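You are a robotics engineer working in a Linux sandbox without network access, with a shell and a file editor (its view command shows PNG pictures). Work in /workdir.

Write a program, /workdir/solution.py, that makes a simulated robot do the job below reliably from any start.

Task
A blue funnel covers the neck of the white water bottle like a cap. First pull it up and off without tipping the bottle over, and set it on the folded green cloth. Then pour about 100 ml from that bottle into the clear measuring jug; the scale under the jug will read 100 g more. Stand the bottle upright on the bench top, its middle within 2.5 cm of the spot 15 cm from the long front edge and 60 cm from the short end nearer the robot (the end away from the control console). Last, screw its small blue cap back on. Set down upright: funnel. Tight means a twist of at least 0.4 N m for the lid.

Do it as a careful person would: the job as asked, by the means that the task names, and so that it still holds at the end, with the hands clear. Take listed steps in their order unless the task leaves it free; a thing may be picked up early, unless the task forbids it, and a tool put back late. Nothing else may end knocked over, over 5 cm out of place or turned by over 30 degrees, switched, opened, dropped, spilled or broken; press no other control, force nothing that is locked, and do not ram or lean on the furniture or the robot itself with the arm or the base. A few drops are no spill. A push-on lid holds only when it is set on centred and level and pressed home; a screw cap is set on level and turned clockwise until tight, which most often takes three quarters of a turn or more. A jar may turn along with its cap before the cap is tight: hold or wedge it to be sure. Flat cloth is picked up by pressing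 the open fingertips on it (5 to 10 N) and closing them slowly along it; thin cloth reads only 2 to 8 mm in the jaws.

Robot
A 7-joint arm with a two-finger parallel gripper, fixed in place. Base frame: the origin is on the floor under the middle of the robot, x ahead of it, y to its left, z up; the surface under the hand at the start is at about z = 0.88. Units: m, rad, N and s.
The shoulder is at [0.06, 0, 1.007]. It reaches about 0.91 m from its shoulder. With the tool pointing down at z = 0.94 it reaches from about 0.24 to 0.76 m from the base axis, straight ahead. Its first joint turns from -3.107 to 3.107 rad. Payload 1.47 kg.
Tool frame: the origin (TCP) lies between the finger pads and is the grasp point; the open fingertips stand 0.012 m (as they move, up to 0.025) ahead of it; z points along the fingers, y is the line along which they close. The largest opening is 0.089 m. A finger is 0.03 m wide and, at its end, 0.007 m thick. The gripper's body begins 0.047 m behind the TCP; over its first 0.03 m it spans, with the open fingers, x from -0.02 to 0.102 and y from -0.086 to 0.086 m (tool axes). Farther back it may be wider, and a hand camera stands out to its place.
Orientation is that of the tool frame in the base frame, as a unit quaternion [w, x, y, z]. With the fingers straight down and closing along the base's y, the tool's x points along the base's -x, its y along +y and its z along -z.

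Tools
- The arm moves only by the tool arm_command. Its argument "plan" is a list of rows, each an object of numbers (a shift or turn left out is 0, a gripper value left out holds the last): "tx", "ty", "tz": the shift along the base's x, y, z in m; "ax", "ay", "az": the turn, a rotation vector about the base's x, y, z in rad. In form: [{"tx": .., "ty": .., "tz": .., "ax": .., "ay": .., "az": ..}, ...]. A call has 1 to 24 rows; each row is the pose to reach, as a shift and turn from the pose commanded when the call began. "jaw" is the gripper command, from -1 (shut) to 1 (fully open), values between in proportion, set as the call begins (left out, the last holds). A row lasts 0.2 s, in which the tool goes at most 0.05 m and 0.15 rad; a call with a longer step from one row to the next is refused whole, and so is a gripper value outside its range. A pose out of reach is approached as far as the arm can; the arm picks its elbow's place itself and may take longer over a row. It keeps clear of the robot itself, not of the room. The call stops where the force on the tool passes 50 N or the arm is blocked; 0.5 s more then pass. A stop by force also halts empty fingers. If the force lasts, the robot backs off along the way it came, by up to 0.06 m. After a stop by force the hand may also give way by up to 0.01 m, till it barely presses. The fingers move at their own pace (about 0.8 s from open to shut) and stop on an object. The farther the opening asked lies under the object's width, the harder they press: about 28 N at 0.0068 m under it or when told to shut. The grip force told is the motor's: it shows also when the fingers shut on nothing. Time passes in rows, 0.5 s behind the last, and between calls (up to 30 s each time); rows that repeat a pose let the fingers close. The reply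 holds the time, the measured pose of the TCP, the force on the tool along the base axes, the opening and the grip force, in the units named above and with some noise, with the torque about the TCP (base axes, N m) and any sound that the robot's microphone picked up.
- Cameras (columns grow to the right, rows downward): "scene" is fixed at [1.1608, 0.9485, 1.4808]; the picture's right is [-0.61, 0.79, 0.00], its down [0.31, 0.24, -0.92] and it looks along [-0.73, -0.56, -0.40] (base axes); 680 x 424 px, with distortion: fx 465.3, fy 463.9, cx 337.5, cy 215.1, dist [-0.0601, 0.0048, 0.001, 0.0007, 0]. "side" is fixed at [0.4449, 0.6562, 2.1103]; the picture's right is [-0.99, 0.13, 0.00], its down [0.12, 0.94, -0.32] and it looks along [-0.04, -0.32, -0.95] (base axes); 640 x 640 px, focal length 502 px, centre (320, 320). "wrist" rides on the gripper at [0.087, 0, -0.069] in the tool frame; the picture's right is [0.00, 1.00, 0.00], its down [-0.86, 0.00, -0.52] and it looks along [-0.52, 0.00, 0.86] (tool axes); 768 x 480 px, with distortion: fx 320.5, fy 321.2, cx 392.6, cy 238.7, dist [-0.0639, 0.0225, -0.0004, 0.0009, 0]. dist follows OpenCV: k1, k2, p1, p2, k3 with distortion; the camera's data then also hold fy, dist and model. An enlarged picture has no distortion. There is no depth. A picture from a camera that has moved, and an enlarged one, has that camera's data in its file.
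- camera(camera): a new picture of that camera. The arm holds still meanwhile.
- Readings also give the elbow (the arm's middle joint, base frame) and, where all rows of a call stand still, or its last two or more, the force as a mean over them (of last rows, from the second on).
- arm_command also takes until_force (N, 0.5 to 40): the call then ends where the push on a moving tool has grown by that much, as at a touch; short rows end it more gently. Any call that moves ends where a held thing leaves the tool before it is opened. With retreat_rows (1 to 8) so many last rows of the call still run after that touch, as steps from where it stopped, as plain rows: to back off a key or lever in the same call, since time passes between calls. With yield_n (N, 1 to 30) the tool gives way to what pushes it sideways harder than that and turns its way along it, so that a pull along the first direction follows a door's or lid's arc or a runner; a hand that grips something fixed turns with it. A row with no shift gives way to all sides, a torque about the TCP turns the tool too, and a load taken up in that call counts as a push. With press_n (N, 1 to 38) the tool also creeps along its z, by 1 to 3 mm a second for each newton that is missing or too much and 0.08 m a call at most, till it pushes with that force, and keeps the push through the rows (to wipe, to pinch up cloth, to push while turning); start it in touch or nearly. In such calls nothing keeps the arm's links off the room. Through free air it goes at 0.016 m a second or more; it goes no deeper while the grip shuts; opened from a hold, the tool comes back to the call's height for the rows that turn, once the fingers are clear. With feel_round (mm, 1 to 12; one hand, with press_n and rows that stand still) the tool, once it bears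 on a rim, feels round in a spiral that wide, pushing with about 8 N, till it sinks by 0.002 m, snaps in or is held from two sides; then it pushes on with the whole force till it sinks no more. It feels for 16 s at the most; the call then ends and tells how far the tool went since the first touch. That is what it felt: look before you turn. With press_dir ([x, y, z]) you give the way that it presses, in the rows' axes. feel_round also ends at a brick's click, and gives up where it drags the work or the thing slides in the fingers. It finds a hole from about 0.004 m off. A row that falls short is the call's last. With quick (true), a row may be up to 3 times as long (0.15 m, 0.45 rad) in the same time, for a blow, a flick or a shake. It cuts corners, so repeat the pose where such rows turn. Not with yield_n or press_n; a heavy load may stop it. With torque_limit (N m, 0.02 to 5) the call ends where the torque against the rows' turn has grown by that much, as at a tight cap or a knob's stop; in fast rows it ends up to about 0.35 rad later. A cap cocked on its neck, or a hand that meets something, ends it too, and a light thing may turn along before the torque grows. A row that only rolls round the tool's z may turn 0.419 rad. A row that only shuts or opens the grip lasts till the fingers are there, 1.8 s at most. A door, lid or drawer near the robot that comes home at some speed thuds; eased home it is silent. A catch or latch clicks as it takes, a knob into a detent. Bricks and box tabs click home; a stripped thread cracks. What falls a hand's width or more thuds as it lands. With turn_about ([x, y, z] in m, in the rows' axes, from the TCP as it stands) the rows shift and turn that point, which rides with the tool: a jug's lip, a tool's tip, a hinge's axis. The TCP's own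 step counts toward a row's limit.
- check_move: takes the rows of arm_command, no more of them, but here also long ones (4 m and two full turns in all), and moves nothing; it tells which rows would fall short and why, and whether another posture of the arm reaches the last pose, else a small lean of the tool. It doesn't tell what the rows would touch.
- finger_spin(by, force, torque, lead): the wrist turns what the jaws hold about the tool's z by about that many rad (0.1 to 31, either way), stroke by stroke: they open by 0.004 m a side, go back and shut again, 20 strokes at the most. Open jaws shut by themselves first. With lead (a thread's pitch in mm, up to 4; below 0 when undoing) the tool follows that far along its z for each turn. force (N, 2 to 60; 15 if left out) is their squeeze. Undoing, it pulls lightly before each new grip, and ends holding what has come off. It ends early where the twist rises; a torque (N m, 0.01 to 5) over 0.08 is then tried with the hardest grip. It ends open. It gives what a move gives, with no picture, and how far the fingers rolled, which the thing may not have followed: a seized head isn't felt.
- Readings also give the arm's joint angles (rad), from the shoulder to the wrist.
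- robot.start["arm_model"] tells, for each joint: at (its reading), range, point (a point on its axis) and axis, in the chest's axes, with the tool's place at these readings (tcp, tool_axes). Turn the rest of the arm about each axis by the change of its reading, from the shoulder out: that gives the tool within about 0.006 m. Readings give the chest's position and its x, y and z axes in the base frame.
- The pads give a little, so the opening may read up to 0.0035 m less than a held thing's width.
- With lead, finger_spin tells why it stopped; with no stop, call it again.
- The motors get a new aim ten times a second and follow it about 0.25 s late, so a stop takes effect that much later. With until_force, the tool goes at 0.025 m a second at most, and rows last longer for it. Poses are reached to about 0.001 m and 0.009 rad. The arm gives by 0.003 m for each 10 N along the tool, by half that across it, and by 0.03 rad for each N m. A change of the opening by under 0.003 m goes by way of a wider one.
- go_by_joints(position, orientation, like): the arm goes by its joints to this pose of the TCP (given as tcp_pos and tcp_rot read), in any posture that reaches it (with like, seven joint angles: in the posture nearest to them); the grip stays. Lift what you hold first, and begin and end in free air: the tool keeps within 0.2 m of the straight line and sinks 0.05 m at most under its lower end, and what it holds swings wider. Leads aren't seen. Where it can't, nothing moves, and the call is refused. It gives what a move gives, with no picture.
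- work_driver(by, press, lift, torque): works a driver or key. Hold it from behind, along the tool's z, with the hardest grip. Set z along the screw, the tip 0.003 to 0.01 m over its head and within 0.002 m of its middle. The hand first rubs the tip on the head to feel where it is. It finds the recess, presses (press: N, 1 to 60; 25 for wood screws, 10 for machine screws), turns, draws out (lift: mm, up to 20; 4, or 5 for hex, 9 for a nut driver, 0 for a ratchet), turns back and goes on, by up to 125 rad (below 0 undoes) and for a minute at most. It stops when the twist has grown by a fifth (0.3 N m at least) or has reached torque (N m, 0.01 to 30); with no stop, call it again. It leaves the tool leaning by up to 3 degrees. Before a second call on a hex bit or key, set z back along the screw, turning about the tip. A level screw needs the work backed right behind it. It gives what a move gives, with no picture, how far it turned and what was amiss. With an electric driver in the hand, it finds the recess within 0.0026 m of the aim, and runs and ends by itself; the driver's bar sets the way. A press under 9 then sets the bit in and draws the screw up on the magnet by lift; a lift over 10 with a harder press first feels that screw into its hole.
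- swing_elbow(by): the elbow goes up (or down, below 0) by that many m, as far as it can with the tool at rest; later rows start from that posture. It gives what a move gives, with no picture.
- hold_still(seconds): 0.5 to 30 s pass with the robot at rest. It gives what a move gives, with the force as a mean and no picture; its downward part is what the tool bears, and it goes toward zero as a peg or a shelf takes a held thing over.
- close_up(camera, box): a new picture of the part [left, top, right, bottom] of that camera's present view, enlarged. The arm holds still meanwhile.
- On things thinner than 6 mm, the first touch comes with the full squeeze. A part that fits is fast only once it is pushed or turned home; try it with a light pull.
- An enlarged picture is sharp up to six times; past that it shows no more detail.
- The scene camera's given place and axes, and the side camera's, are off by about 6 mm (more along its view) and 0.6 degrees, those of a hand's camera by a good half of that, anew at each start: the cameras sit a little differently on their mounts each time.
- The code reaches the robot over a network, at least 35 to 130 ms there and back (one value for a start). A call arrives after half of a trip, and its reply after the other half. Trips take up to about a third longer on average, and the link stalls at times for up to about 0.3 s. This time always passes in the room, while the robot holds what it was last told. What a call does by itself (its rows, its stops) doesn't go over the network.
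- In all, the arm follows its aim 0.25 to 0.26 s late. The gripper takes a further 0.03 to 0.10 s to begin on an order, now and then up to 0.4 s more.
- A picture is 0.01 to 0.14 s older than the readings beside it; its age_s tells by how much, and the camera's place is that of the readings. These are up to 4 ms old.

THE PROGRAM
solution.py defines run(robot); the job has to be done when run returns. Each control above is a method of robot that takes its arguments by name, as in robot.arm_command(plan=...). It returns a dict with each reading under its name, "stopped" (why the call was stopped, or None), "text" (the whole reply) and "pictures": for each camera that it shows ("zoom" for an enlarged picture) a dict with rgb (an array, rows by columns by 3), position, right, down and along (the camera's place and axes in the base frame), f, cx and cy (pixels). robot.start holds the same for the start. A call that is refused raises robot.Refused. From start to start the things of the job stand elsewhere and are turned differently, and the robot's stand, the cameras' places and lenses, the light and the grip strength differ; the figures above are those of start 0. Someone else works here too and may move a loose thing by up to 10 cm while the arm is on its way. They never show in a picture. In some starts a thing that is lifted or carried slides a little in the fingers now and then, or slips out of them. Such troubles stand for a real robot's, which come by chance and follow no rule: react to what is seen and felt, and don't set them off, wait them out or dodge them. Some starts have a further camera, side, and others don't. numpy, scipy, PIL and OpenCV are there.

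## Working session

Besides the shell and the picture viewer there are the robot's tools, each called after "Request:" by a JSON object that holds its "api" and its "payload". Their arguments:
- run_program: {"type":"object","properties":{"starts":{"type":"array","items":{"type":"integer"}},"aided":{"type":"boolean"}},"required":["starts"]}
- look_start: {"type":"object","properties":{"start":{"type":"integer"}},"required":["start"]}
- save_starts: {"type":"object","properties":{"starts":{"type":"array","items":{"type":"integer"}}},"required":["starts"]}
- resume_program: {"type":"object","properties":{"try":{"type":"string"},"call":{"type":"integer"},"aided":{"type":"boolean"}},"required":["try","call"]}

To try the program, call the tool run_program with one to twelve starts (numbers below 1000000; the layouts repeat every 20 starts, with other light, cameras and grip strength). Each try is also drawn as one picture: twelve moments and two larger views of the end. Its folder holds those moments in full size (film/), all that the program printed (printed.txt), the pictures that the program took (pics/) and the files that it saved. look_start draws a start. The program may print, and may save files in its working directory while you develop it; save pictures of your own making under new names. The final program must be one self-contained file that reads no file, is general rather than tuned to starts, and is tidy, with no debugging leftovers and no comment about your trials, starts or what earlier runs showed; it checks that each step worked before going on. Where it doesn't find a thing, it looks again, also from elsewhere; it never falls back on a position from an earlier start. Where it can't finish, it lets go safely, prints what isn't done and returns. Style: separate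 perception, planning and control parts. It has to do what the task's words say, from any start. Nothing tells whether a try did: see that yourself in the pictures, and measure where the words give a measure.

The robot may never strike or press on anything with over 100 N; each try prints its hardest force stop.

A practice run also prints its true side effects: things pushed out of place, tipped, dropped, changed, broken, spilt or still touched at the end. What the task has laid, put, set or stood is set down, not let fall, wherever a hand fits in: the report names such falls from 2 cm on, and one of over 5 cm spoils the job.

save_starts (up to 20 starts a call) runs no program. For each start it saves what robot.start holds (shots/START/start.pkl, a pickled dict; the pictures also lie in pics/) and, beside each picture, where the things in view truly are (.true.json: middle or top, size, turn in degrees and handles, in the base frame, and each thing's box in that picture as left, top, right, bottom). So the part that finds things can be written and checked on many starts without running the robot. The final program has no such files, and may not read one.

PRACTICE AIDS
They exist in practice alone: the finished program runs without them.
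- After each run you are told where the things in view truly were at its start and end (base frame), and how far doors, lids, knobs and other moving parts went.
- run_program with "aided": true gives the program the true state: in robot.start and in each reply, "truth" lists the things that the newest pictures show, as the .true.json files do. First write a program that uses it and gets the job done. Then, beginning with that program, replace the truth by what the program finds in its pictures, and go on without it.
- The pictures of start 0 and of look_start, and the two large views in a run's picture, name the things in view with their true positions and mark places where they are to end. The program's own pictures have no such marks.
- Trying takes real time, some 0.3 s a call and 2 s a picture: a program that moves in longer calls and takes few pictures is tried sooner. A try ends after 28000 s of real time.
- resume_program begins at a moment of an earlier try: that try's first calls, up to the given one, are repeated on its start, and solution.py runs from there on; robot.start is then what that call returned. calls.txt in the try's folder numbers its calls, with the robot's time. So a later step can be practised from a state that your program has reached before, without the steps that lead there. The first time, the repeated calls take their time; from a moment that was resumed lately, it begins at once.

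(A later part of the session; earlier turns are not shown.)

View /workdir/runs/032_start1015/film.png

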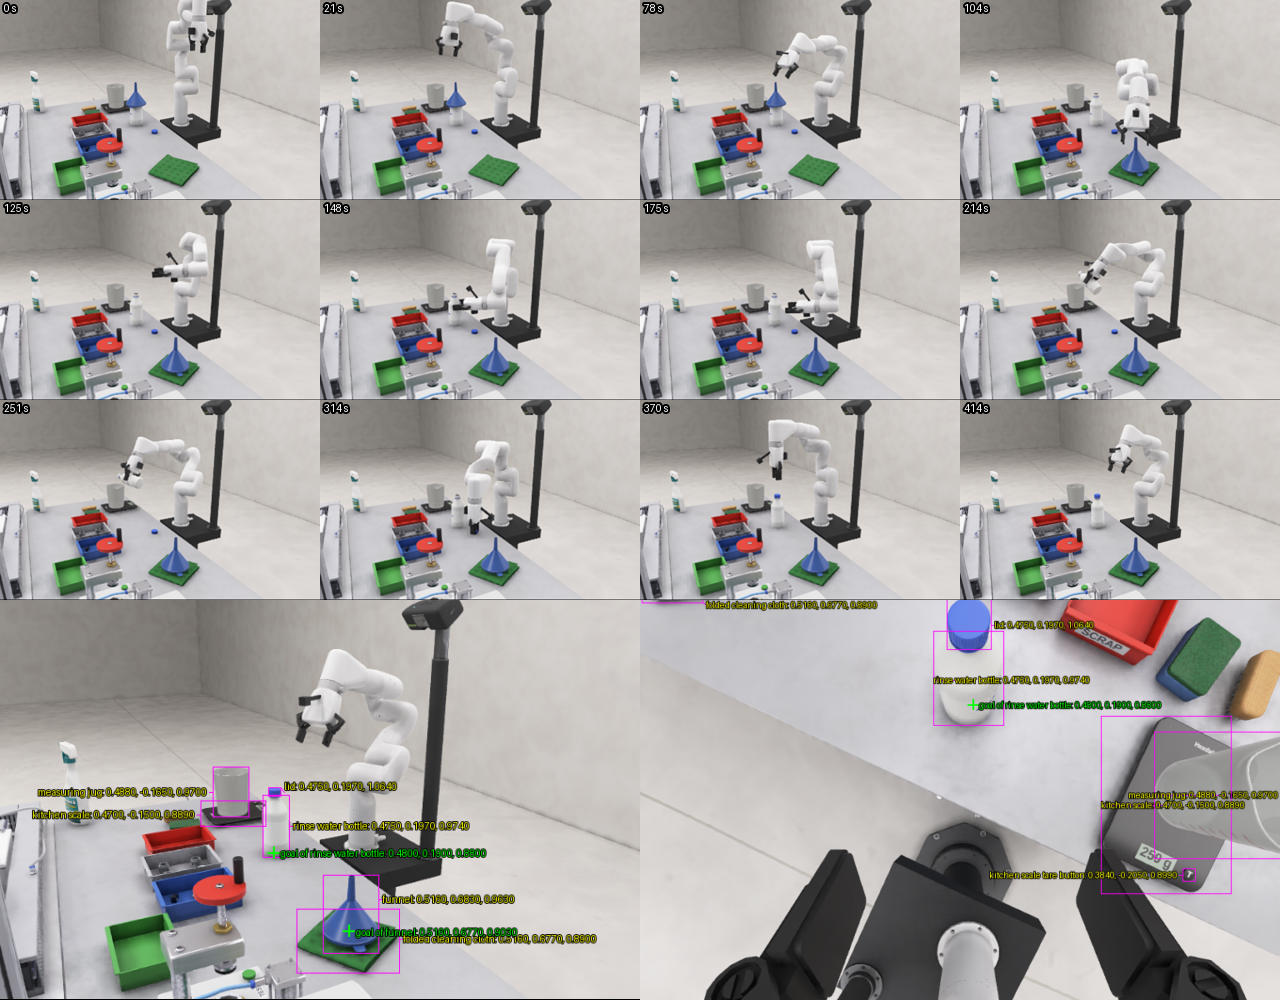

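```bash
cd /workdir; ls runs/032_start1015/film; python3 - <<'E'
from PIL import Image, ImageDraw
import glob
fs=sorted(glob.glob('runs/032_start*/film.png'))
for k in range(2):
    M=Image.new('RGB',(1920,800))
    for i,f in enumerate(fs[6*k:6*k+6]):
        im=Image.open(f).convert('RGB').crop((640,600,1280,1000))
        ImageDraw.Draw(im).text((4,385),f.split('/')[1],fill=(255,0,0))
        M.paste(im,(640*(i%3),400*(i//3)))
    M.save(f'v/end032_{k}.png')
E
for d in runs/032_start*; do echo $d $(tr '\n' '|' < $d/printed.txt); done
```

```text
00_0s.png
01_21s.png
02_78s.png
03_104s.png
04_125s.png
05_148s.png
06_175s.png
07_214s.png
08_251s.png
09_314s.png
10_370s.png
11_414s.png
runs/032_start1012 The jug has gained 101 g.|Done.|
runs/032_start1013 The jug has gained 109 g.|Done.|
runs/032_start1014 The jug has gained 101 g.|Done.|
runs/032_start1015 Trouble as I tried to pour the water: the bottle has slid down in the fingers|The jug has gained 99 g.|Done.|
runs/032_start1016 The jug has gained 101 g.|Done.|
runs/032_start1017 The jug has gained 98 g.|Done.|
runs/032_start1018 The jug has gained 105 g.|Done.|
runs/032_start1019 The jug has gained 103 g.|Done.|
runs/032_start1020 The jug has gained 108 g.|Done.|
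runs/032_start1021 The jug has gained 99 g.|Done.|
runs/032_start1022 The jug has gained 100 g.|Done.|
runs/032_start1024 The jug has gained 100 g.|Trouble as I tried to set the cap on: the cap has slid in the fingers|Done.|
```

View /workdir/v/end032_0.png

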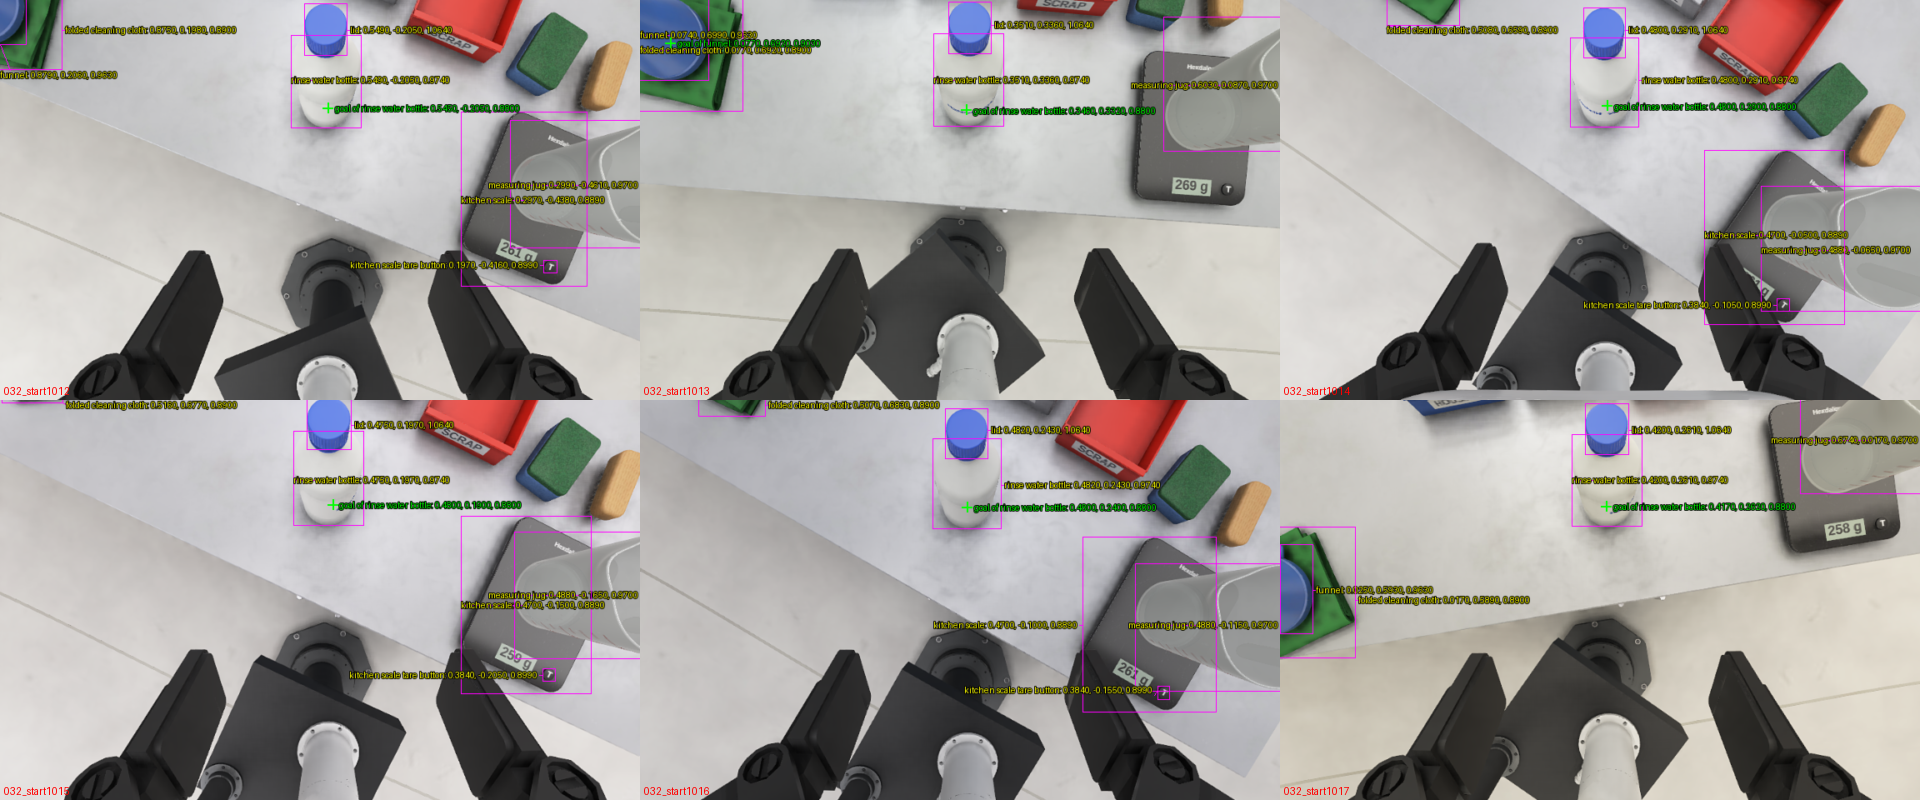

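View /workdir/v/end032_1.png

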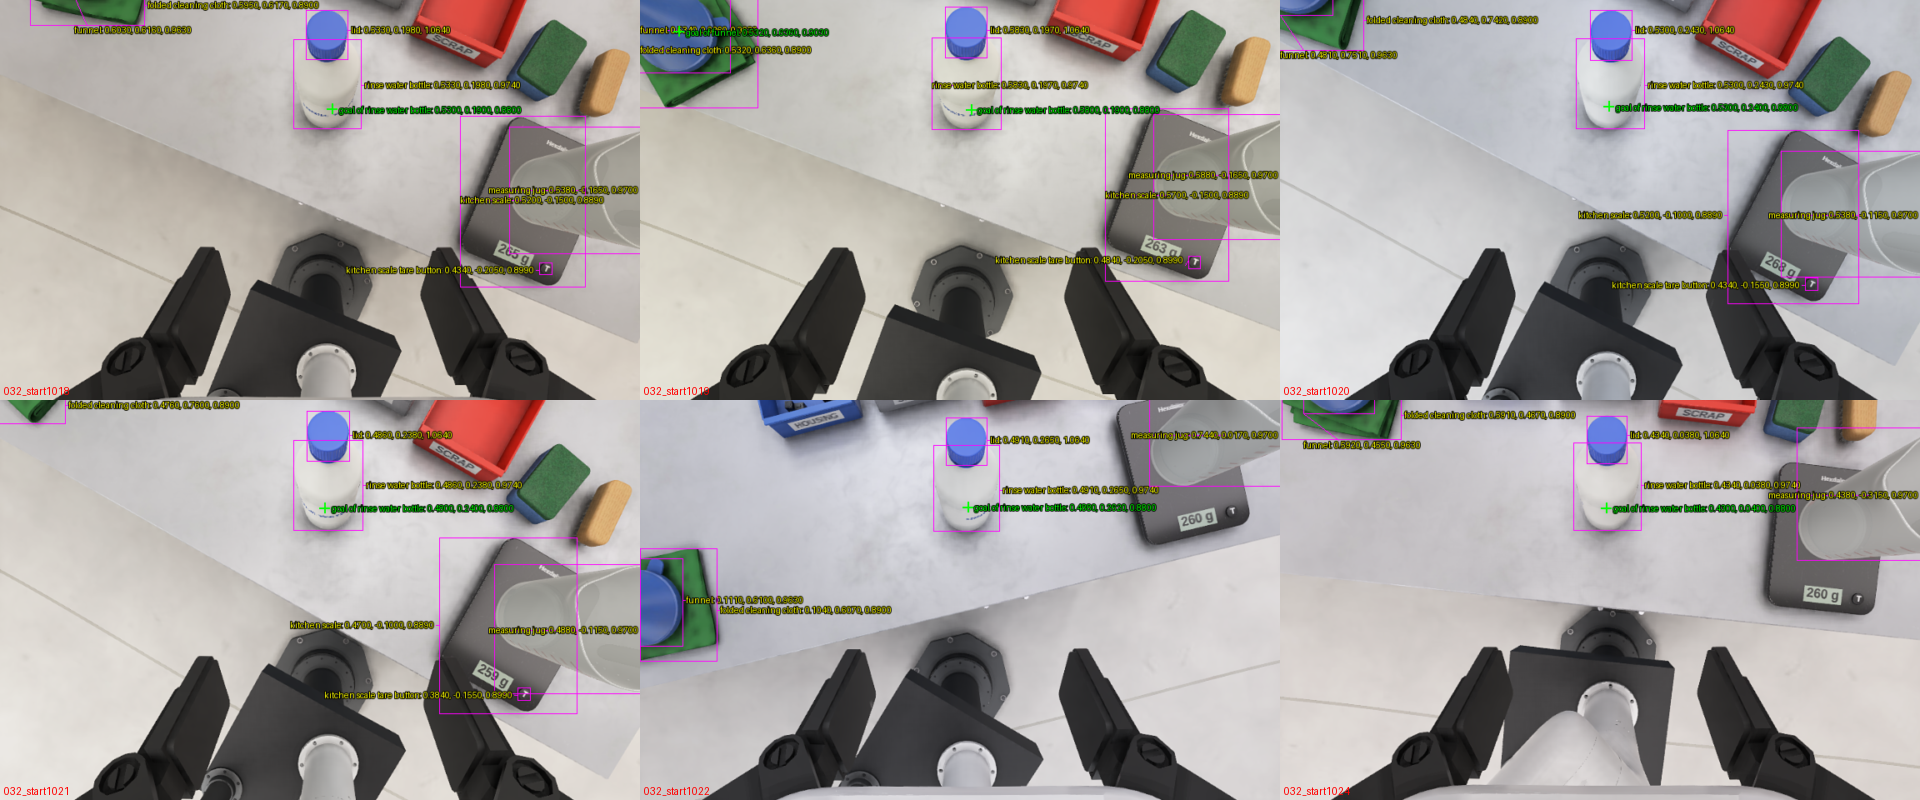

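Request:
{"api": "run_program", "payload": {"starts": [1023,1025,1026,1027,1028,1029,1030,1031,2313,4720,7774,9158]}}

```text
start 1023: the program ran to its end; ended at 430 s after 270 calls; force stops 0; side effects: none; picture: runs/033_start1023/film.png
truly, at the start (base frame, m): funnel middle [0.529, 0.175, 1.069], turned -15.0 degrees; folded cleaning cloth middle [0.184, 0.665, 0.89], turned 161.0 degrees; rinse water bottle middle [0.52, 0.178, 0.974], turned -15.0 degrees; measuring jug middle [0.674, 0.017, 0.97], turned -45.0 degrees; bench top top [0.212, 0.566, 0.88], turned -45.0 degrees; lid middle [0.29, 0.318, 0.888], turned -45.0 degrees
truly, at the end (base frame, m): funnel middle [0.193, 0.668, 0.963], turned 43.0 degrees; folded cleaning cloth middle [0.184, 0.665, 0.89], turned 161.0 degrees; rinse water bottle middle [0.42, 0.262, 0.974], turned -15.0 degrees; measuring jug middle [0.674, 0.017, 0.97], turned -45.0 degrees; bench top top [0.212, 0.566, 0.88], turned -45.0 degrees; lid middle [0.42, 0.262, 1.064], turned -80.0 degrees
truly, parts that move: kitchen scale tare button slides from 0 (shut) to 2 (open) mm: -0 at the start, -0 to -0 on the way, -0 at the end; seal test button slides from 0 (shut) to 4 (open) mm: -0 at the start, -0 to -0 on the way, -0 at the end
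The jug has gained 102 g.
Done.

start 1025: the program ran to its end; ended at 370 s after 231 calls; force stops 0; side effects: none; picture: runs/033_start1025/film.png
truly, at the start (base frame, m): funnel middle [0.502, 0.037, 1.069], turned 40.0 degrees; folded cleaning cloth middle [0.557, 0.499, 0.89], turned -95.0 degrees; rinse water bottle middle [0.494, 0.031, 0.974], turned 41.0 degrees; measuring jug middle [0.488, -0.365, 0.97], turned -90.0 degrees; bench top top [0.55, 0.35, 0.88], turned -90.0 degrees; lid middle [0.43, 0.12, 0.888], turned -90.0 degrees
truly, at the end (base frame, m): funnel middle [0.555, 0.508, 0.963], turned 82.0 degrees; folded cleaning cloth middle [0.557, 0.499, 0.89], turned -95.0 degrees; rinse water bottle middle [0.482, 0.0, 0.974], turned 9.0 degrees; measuring jug middle [0.488, -0.365, 0.97], turned -90.0 degrees; bench top top [0.55, 0.35, 0.88], turned -90.0 degrees; lid middle [0.482, 0.0, 1.064], turned -125.0 degrees
truly, parts that move: seal test button slides from 0 (shut) to 4 (open) mm: -0 at the start, -0 to -0 on the way, -0 at the end; pressure plate slides from 0 (shut) to 52 (open) mm: 0 at the start, 0 to 0 on the way, 0 at the end; sealing pad slides from 0 (shut) to 4 (open) mm: -0 at the start, -0 to -0 on the way, -0 at the end; sealing screw turns from 0 (shut) to 1980 (open) degrees: 0 at the start, 0 to 0 on the way, 0 at the end; right press button slides from 0 (shut) to 4 (open) mm: -0 at the start, -0 to -0 on the way, -0 at the end; kitchen scale tare button slides from 0 (shut) to 2 (open) mm: -0 at the start, -0 to -0 on the way, -0 at the end
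The jug has gained 103 g.
Done.

start 1026: the program ran to its end; ended at 445 s after 286 calls; force stops 0; side effects: none; picture: runs/033_start1026/film.png
truly, at the start (base frame, m): funnel middle [0.511, 0.024, 1.069], turned 47.0 degrees; folded cleaning cloth middle [0.468, 0.674, 0.89], turned 139.0 degrees; rinse water bottle middle [0.504, 0.017, 0.974], turned 47.0 degrees; measuring jug middle [0.538, -0.165, 0.97], turned -90.0 degrees; bench top top [0.6, 0.55, 0.88], turned -90.0 degrees; lid middle [0.48, 0.32, 0.888], turned -90.0 degrees
truly, at the end (base frame, m): funnel middle [0.465, 0.681, 0.963], turned 104.0 degrees; folded cleaning cloth middle [0.468, 0.674, 0.89], turned 139.0 degrees; rinse water bottle middle [0.532, 0.191, 0.974], turned 48.0 degrees; measuring jug middle [0.538, -0.165, 0.97], turned -90.0 degrees; bench top top [0.6, 0.55, 0.88], turned -90.0 degrees; lid middle [0.532, 0.191, 1.064], turned -111.0 degrees; kitchen scale middle [0.52, -0.15, 0.889], turned -90.0 degrees; kitchen scale tare button middle [0.434, -0.205, 0.899], slid to -0.0 (shut 0.0, open 0.002)
truly, parts that move: kitchen scale tare button slides from 0 (shut) to 2 (open) mm: -0 at the start, -0 to -0 on the way, -0 at the end; seal test button slides from 0 (shut) to 4 (open) mm: -0 at the start, -0 to -0 on the way, -0 at the end; pressure plate slides from 0 (shut) to 52 (open) mm: 0 at the start, 0 to 0 on the way, 0 at the end; sealing pad slides from 0 (shut) to 4 (open) mm: -0 at the start, -0 to -0 on the way, -0 at the end; sealing screw turns from 0 (shut) to 1980 (open) degrees: 0 at the start, 0 to 0 on the way, 0 at the end
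Trouble as I tried to pour the water: the bottle has slid down in the fingers
Trouble as I tried to pour the water: the bottle has slid down in the fingers
The jug has gained 100 g.
Done.

start 1027: the program ran to its end; ended at 380 s after 249 calls; force stops 0; side effects: none; picture: runs/033_start1027/film.png
truly, at the start (base frame, m): funnel middle [0.422, 0.325, 1.069], turned 123.0 degrees; folded cleaning cloth middle [0.152, 0.658, 0.89], turned 9.0 degrees; rinse water bottle middle [0.428, 0.316, 0.974], turned 123.0 degrees; measuring jug middle [0.674, 0.088, 0.97], turned -45.0 degrees; bench top top [0.212, 0.636, 0.88], turned -45.0 degrees; kitchen scale tare button middle [0.629, -0.015, 0.899], slid to -0.0 (shut 0.0, open 0.002)
truly, at the end (base frame, m): funnel middle [0.143, 0.655, 0.963], turned 162.0 degrees; folded cleaning cloth middle [0.152, 0.658, 0.89], turned 9.0 degrees; rinse water bottle middle [0.419, 0.335, 0.974], turned 82.0 degrees; measuring jug middle [0.674, 0.088, 0.97], turned -45.0 degrees; bench top top [0.212, 0.636, 0.88], turned -45.0 degrees; lid middle [0.419, 0.335, 1.064], turned -96.0 degrees
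truly, parts that move: kitchen scale tare button slides from 0 (shut) to 2 (open) mm: -0 at the start, -0 to -0 on the way, -0 at the end; seal test button slides from 0 (shut) to 4 (open) mm: -0 at the start, -0 to -0 on the way, -0 at the end; pressure plate slides from 0 (shut) to 52 (open) mm: 0 at the start, 0 to 0 on the way, 0 at the end; sealing pad slides from 0 (shut) to 4 (open) mm: -0 at the start, -0 to -0 on the way, -0 at the end; sealing screw turns from 0 (shut) to 1980 (open) degrees: 0 at the start, 0 to 0 on the way, 0 at the end
The jug has gained 100 g.
Done.

start 1028: the program ran to its end; ended at 378 s after 235 calls; force stops 0; side effects: none; picture: runs/033_start1028/film.png
truly, at the start (base frame, m): funnel middle [0.461, 0.235, 1.069], turned -13.0 degrees; folded cleaning cloth middle [0.509, 0.646, 0.89], turned 117.0 degrees; rinse water bottle middle [0.451, 0.237, 0.974], turned -13.0 degrees; measuring jug middle [0.488, -0.165, 0.97], turned -90.0 degrees; bench top top [0.55, 0.55, 0.88], turned -90.0 degrees; lid middle [0.43, 0.32, 0.888], turned -90.0 degrees
truly, at the end (base frame, m): funnel middle [0.516, 0.643, 0.963], turned -9.0 degrees; folded cleaning cloth middle [0.509, 0.646, 0.89], turned 117.0 degrees; rinse water bottle middle [0.483, 0.191, 0.974], turned -67.0 degrees; measuring jug middle [0.488, -0.165, 0.97], turned -90.0 degrees; bench top top [0.55, 0.55, 0.88], turned -90.0 degrees; lid middle [0.483, 0.191, 1.064], turned -139.0 degrees; kitchen scale middle [0.47, -0.15, 0.889], turned -90.0 degrees; kitchen scale tare button middle [0.384, -0.205, 0.899], slid to -0.0 (shut 0.0, open 0.002)
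truly, parts that move: seal test button slides from 0 (shut) to 4 (open) mm: -0 at the start, -0 to -0 on the way, -0 at the end; kitchen scale tare button slides from 0 (shut) to 2 (open) mm: -0 at the start, -0 to -0 on the way, -0 at the end
The jug has gained 106 g.
Done.

start 1029: the program ran to its end; ended at 431 s after 261 calls; force stops 0; side effects: none; picture: runs/033_start1029/film.png
truly, at the start (base frame, m): funnel middle [0.405, 0.168, 1.069], turned 130.0 degrees; folded cleaning cloth middle [0.163, 0.602, 0.89], turned -50.0 degrees; rinse water bottle middle [0.411, 0.16, 0.974], turned 130.0 degrees; measuring jug middle [0.674, -0.054, 0.97], turned -45.0 degrees; bench top top [0.212, 0.495, 0.88], turned -45.0 degrees; lid middle [0.29, 0.248, 0.888], turned -45.0 degrees
truly, at the end (base frame, m): funnel middle [0.152, 0.605, 0.963], turned 146.0 degrees; folded cleaning cloth middle [0.163, 0.602, 0.89], turned -50.0 degrees; rinse water bottle middle [0.421, 0.191, 0.974], turned 89.0 degrees; measuring jug middle [0.674, -0.054, 0.97], turned -45.0 degrees; bench top top [0.212, 0.495, 0.88], turned -45.0 degrees; lid middle [0.421, 0.191, 1.064], turned -89.0 degrees
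truly, parts that move: seal test button slides from 0 (shut) to 4 (open) mm: -0 at the start, -0 to -0 on the way, -0 at the end; pressure plate slides from 0 (shut) to 52 (open) mm: 0 at the start, 0 to 0 on the way, 0 at the end; sealing pad slides from 0 (shut) to 4 (open) mm: -0 at the start, -0 to -0 on the way, -0 at the end; sealing screw turns from 0 (shut) to 1980 (open) degrees: 0 at the start, 0 to 0 on the way, 0 at the end; kitchen scale tare button slides from 0 (shut) to 2 (open) mm: -0 at the start, -0 to -0 on the way, -0 at the end
Trouble as I tried to pour the water: the bottle has slid down in the fingers
The jug has gained 98 g.
Done.

start 1030: the program ran to its end; ended at 387 s after 238 calls; force stops 0; side effects: none; picture: runs/033_start1030/film.png
truly, at the start (base frame, m): funnel middle [0.454, 0.033, 1.069], turned -84.0 degrees; folded cleaning cloth middle [0.414, 0.629, 0.89], turned 166.0 degrees; rinse water bottle middle [0.453, 0.043, 0.974], turned -84.0 degrees; measuring jug middle [0.488, -0.165, 0.97], turned -90.0 degrees; bench top top [0.55, 0.55, 0.88], turned -90.0 degrees; lid middle [0.43, 0.32, 0.888], turned -90.0 degrees
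truly, at the end (base frame, m): funnel middle [0.421, 0.625, 0.963], turned -31.0 degrees; folded cleaning cloth middle [0.414, 0.629, 0.89], turned 166.0 degrees; rinse water bottle middle [0.481, 0.194, 0.974], turned -102.0 degrees; measuring jug middle [0.488, -0.165, 0.97], turned -90.0 degrees; bench top top [0.55, 0.55, 0.88], turned -90.0 degrees; lid middle [0.481, 0.194, 1.064], turned -124.0 degrees; kitchen scale middle [0.47, -0.15, 0.889], turned -90.0 degrees; kitchen scale tare button middle [0.384, -0.205, 0.899], slid to -0.0 (shut 0.0, open 0.002)
truly, parts that move: kitchen scale tare button slides from 0 (shut) to 2 (open) mm: -0 at the start, -0 to -0 on the way, -0 at the end; seal test button slides from 0 (shut) to 4 (open) mm: -0 at the start, -0 to -0 on the way, -0 at the end
The jug has gained 102 g.
Done.

start 1031: the program ran to its end; ended at 360 s after 232 calls; force stops 0; side effects: none; picture: runs/033_start1031/film.png
truly, at the start (base frame, m): funnel middle [0.425, 0.226, 1.069], turned 34.0 degrees; folded cleaning cloth middle [0.027, 0.697, 0.89], turned 59.0 degrees; rinse water bottle middle [0.417, 0.221, 0.974], turned 34.0 degrees; measuring jug middle [0.603, 0.087, 0.97], turned -45.0 degrees; bench top top [0.141, 0.636, 0.88], turned -45.0 degrees
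truly, at the end (base frame, m): funnel middle [0.026, 0.704, 0.963], turned 95.0 degrees; folded cleaning cloth middle [0.027, 0.697, 0.89], turned 59.0 degrees; rinse water bottle middle [0.346, 0.332, 0.974], turned 24.0 degrees; measuring jug middle [0.603, 0.087, 0.97], turned -45.0 degrees; bench top top [0.141, 0.636, 0.88], turned -45.0 degrees; lid middle [0.346, 0.332, 1.064], turned -76.0 degrees
truly, parts that move: kitchen scale tare button slides from 0 (shut) to 2 (open) mm: -0 at the start, -0 to -0 on the way, -0 at the end; seal test button slides from 0 (shut) to 4 (open) mm: -0 at the start, -0 to -0 on the way, -0 at the end; pressure plate slides from 0 (shut) to 52 (open) mm: 0 at the start, 0 to 0 on the way, 0 at the end; sealing screw turns from 0 (shut) to 1980 (open) degrees: 0 at the start, 0 to 0 on the way, 0 at the end
The jug has gained 99 g.
Done.

start 2313: the program ran to its end; ended at 406 s after 269 calls; force stops 0; side effects: none; picture: runs/033_start2313/film.png
truly, at the start (base frame, m): funnel middle [0.443, 0.259, 1.069], turned 55.0 degrees; folded cleaning cloth middle [0.077, 0.692, 0.89], turned 126.0 degrees; rinse water bottle middle [0.437, 0.25, 0.974], turned 55.0 degrees; measuring jug middle [0.603, 0.087, 0.97], turned -45.0 degrees; bench top top [0.141, 0.636, 0.88], turned -45.0 degrees; lid middle [0.219, 0.389, 0.888], turned -45.0 degrees
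truly, at the end (base frame, m): funnel middle [0.074, 0.699, 0.963], turned 105.0 degrees; folded cleaning cloth middle [0.077, 0.692, 0.89], turned 126.0 degrees; rinse water bottle middle [0.342, 0.336, 0.974], turned 19.0 degrees; measuring jug middle [0.603, 0.087, 0.97], turned -45.0 degrees; bench top top [0.141, 0.636, 0.88], turned -45.0 degrees; lid middle [0.342, 0.336, 1.064], turned -101.0 degrees
truly, parts that move: kitchen scale tare button slides from 0 (shut) to 2 (open) mm: -0 at the start, -0 to -0 on the way, -0 at the end; seal test button slides from 0 (shut) to 4 (open) mm: -0 at the start, -0 to -0 on the way, -0 at the end
The jug has gained 101 g.
Done.

start 4720: the program ran to its end; ended at 430 s after 263 calls; force stops 0; side effects: none; picture: runs/033_start4720/film.png
truly, at the start (base frame, m): funnel middle [0.509, 0.173, 1.069], turned 104.0 degrees; folded cleaning cloth middle [0.484, 0.742, 0.89], turned 101.0 degrees; rinse water bottle middle [0.511, 0.163, 0.974], turned 104.0 degrees; measuring jug middle [0.538, -0.115, 0.97], turned -90.0 degrees; bench top top [0.6, 0.6, 0.88], turned -90.0 degrees
truly, at the end (base frame, m): funnel middle [0.481, 0.75, 0.963], turned 90.0 degrees; folded cleaning cloth middle [0.484, 0.742, 0.89], turned 101.0 degrees; rinse water bottle middle [0.527, 0.247, 0.974], turned 82.0 degrees; measuring jug middle [0.538, -0.115, 0.97], turned -90.0 degrees; bench top top [0.6, 0.6, 0.88], turned -90.0 degrees; lid middle [0.527, 0.247, 1.064], turned -117.0 degrees; kitchen scale middle [0.52, -0.1, 0.889], turned -90.0 degrees; kitchen scale tare button middle [0.434, -0.155, 0.899], slid to -0.0 (shut 0.0, open 0.002)
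truly, parts that move: kitchen scale tare button slides from 0 (shut) to 2 (open) mm: -0 at the start, -0 to -0 on the way, -0 at the end; seal test button slides from 0 (shut) to 4 (open) mm: -0 at the start, -0 to -0 on the way, -0 at the end; pressure plate slides from 0 (shut) to 52 (open) mm: 0 at the start, 0 to 0 on the way, 0 at the end; sealing screw turns from 0 (shut) to 1980 (open) degrees: 0 at the start, 0 to 0 on the way, 0 at the end; sealing pad slides from 0 (shut) to 4 (open) mm: -0 at the start, -0 to -0 on the way, -0 at the end; right press button slides from 0 (shut) to 4 (open) mm: -0 at the start, -0 to -0 on the way, -0 at the end
The jug has gained 102 g.
Trouble as I tried to stand the bottle on its spot: something lies on the bottle's spot
Done.

start 7774: the program ran to its end; ended at 357 s after 235 calls; force stops 0; side effects: none; picture: runs/033_start7774/film.png
truly, at the start (base frame, m): funnel middle [0.469, 0.092, 1.069], turned -22.0 degrees; folded cleaning cloth middle [0.508, 0.659, 0.89], turned -177.0 degrees; rinse water bottle middle [0.46, 0.096, 0.974], turned -22.0 degrees; measuring jug middle [0.488, -0.065, 0.97], turned -90.0 degrees; bench top top [0.55, 0.65, 0.88], turned -90.0 degrees
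truly, at the end (base frame, m): funnel middle [0.516, 0.659, 0.963], turned 20.0 degrees; folded cleaning cloth middle [0.508, 0.659, 0.89], turned -177.0 degrees; rinse water bottle middle [0.482, 0.292, 0.974], turned -26.0 degrees; measuring jug middle [0.488, -0.065, 0.97], turned -90.0 degrees; bench top top [0.55, 0.65, 0.88], turned -90.0 degrees; lid middle [0.482, 0.292, 1.064], turned -115.0 degrees; kitchen scale middle [0.47, -0.05, 0.889], turned -90.0 degrees; kitchen scale tare button middle [0.384, -0.105, 0.899], slid to -0.0 (shut 0.0, open 0.002)
truly, parts that move: kitchen scale tare button slides from 0 (shut) to 2 (open) mm: -0 at the start, -0 to -0 on the way, -0 at the end; seal test button slides from 0 (shut) to 4 (open) mm: -0 at the start, -0 to -0 on the way, -0 at the end; pressure plate slides from 0 (shut) to 52 (open) mm: 0 at the start, 0 to 0 on the way, 0 at the end
The jug has gained 104 g.
Done.

start 9158: the program ran to its end; ended at 355 s after 232 calls; force stops 0; side effects: none; picture: runs/033_start9158/film.png
truly, at the start (base frame, m): funnel middle [0.528, 0.187, 1.069], turned -21.0 degrees; folded cleaning cloth middle [0.595, 0.617, 0.89], turned -168.0 degrees; rinse water bottle middle [0.519, 0.191, 0.974], turned -21.0 degrees; measuring jug middle [0.538, -0.165, 0.97], turned -90.0 degrees; bench top top [0.6, 0.55, 0.88], turned -90.0 degrees
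truly, at the end (base frame, m): funnel middle [0.603, 0.616, 0.963], turned 5.0 degrees; folded cleaning cloth middle [0.595, 0.617, 0.89], turned -168.0 degrees; rinse water bottle middle [0.53, 0.192, 0.974], turned -42.0 degrees; measuring jug middle [0.538, -0.165, 0.97], turned -90.0 degrees; bench top top [0.6, 0.55, 0.88], turned -90.0 degrees; lid middle [0.53, 0.192, 1.064], turned -113.0 degrees; kitchen scale middle [0.52, -0.15, 0.889], turned -90.0 degrees; kitchen scale tare button middle [0.434, -0.205, 0.899], slid to -0.0 (shut 0.0, open 0.002)
truly, parts that move: seal test button slides from 0 (shut) to 4 (open) mm: -0 at the start, -0 to -0 on the way, -0 at the end; kitchen scale tare button slides from 0 (shut) to 2 (open) mm: -0 at the start, -0 to -0 on the way, -0 at the end
The jug has gained 101 g.
Done.
```

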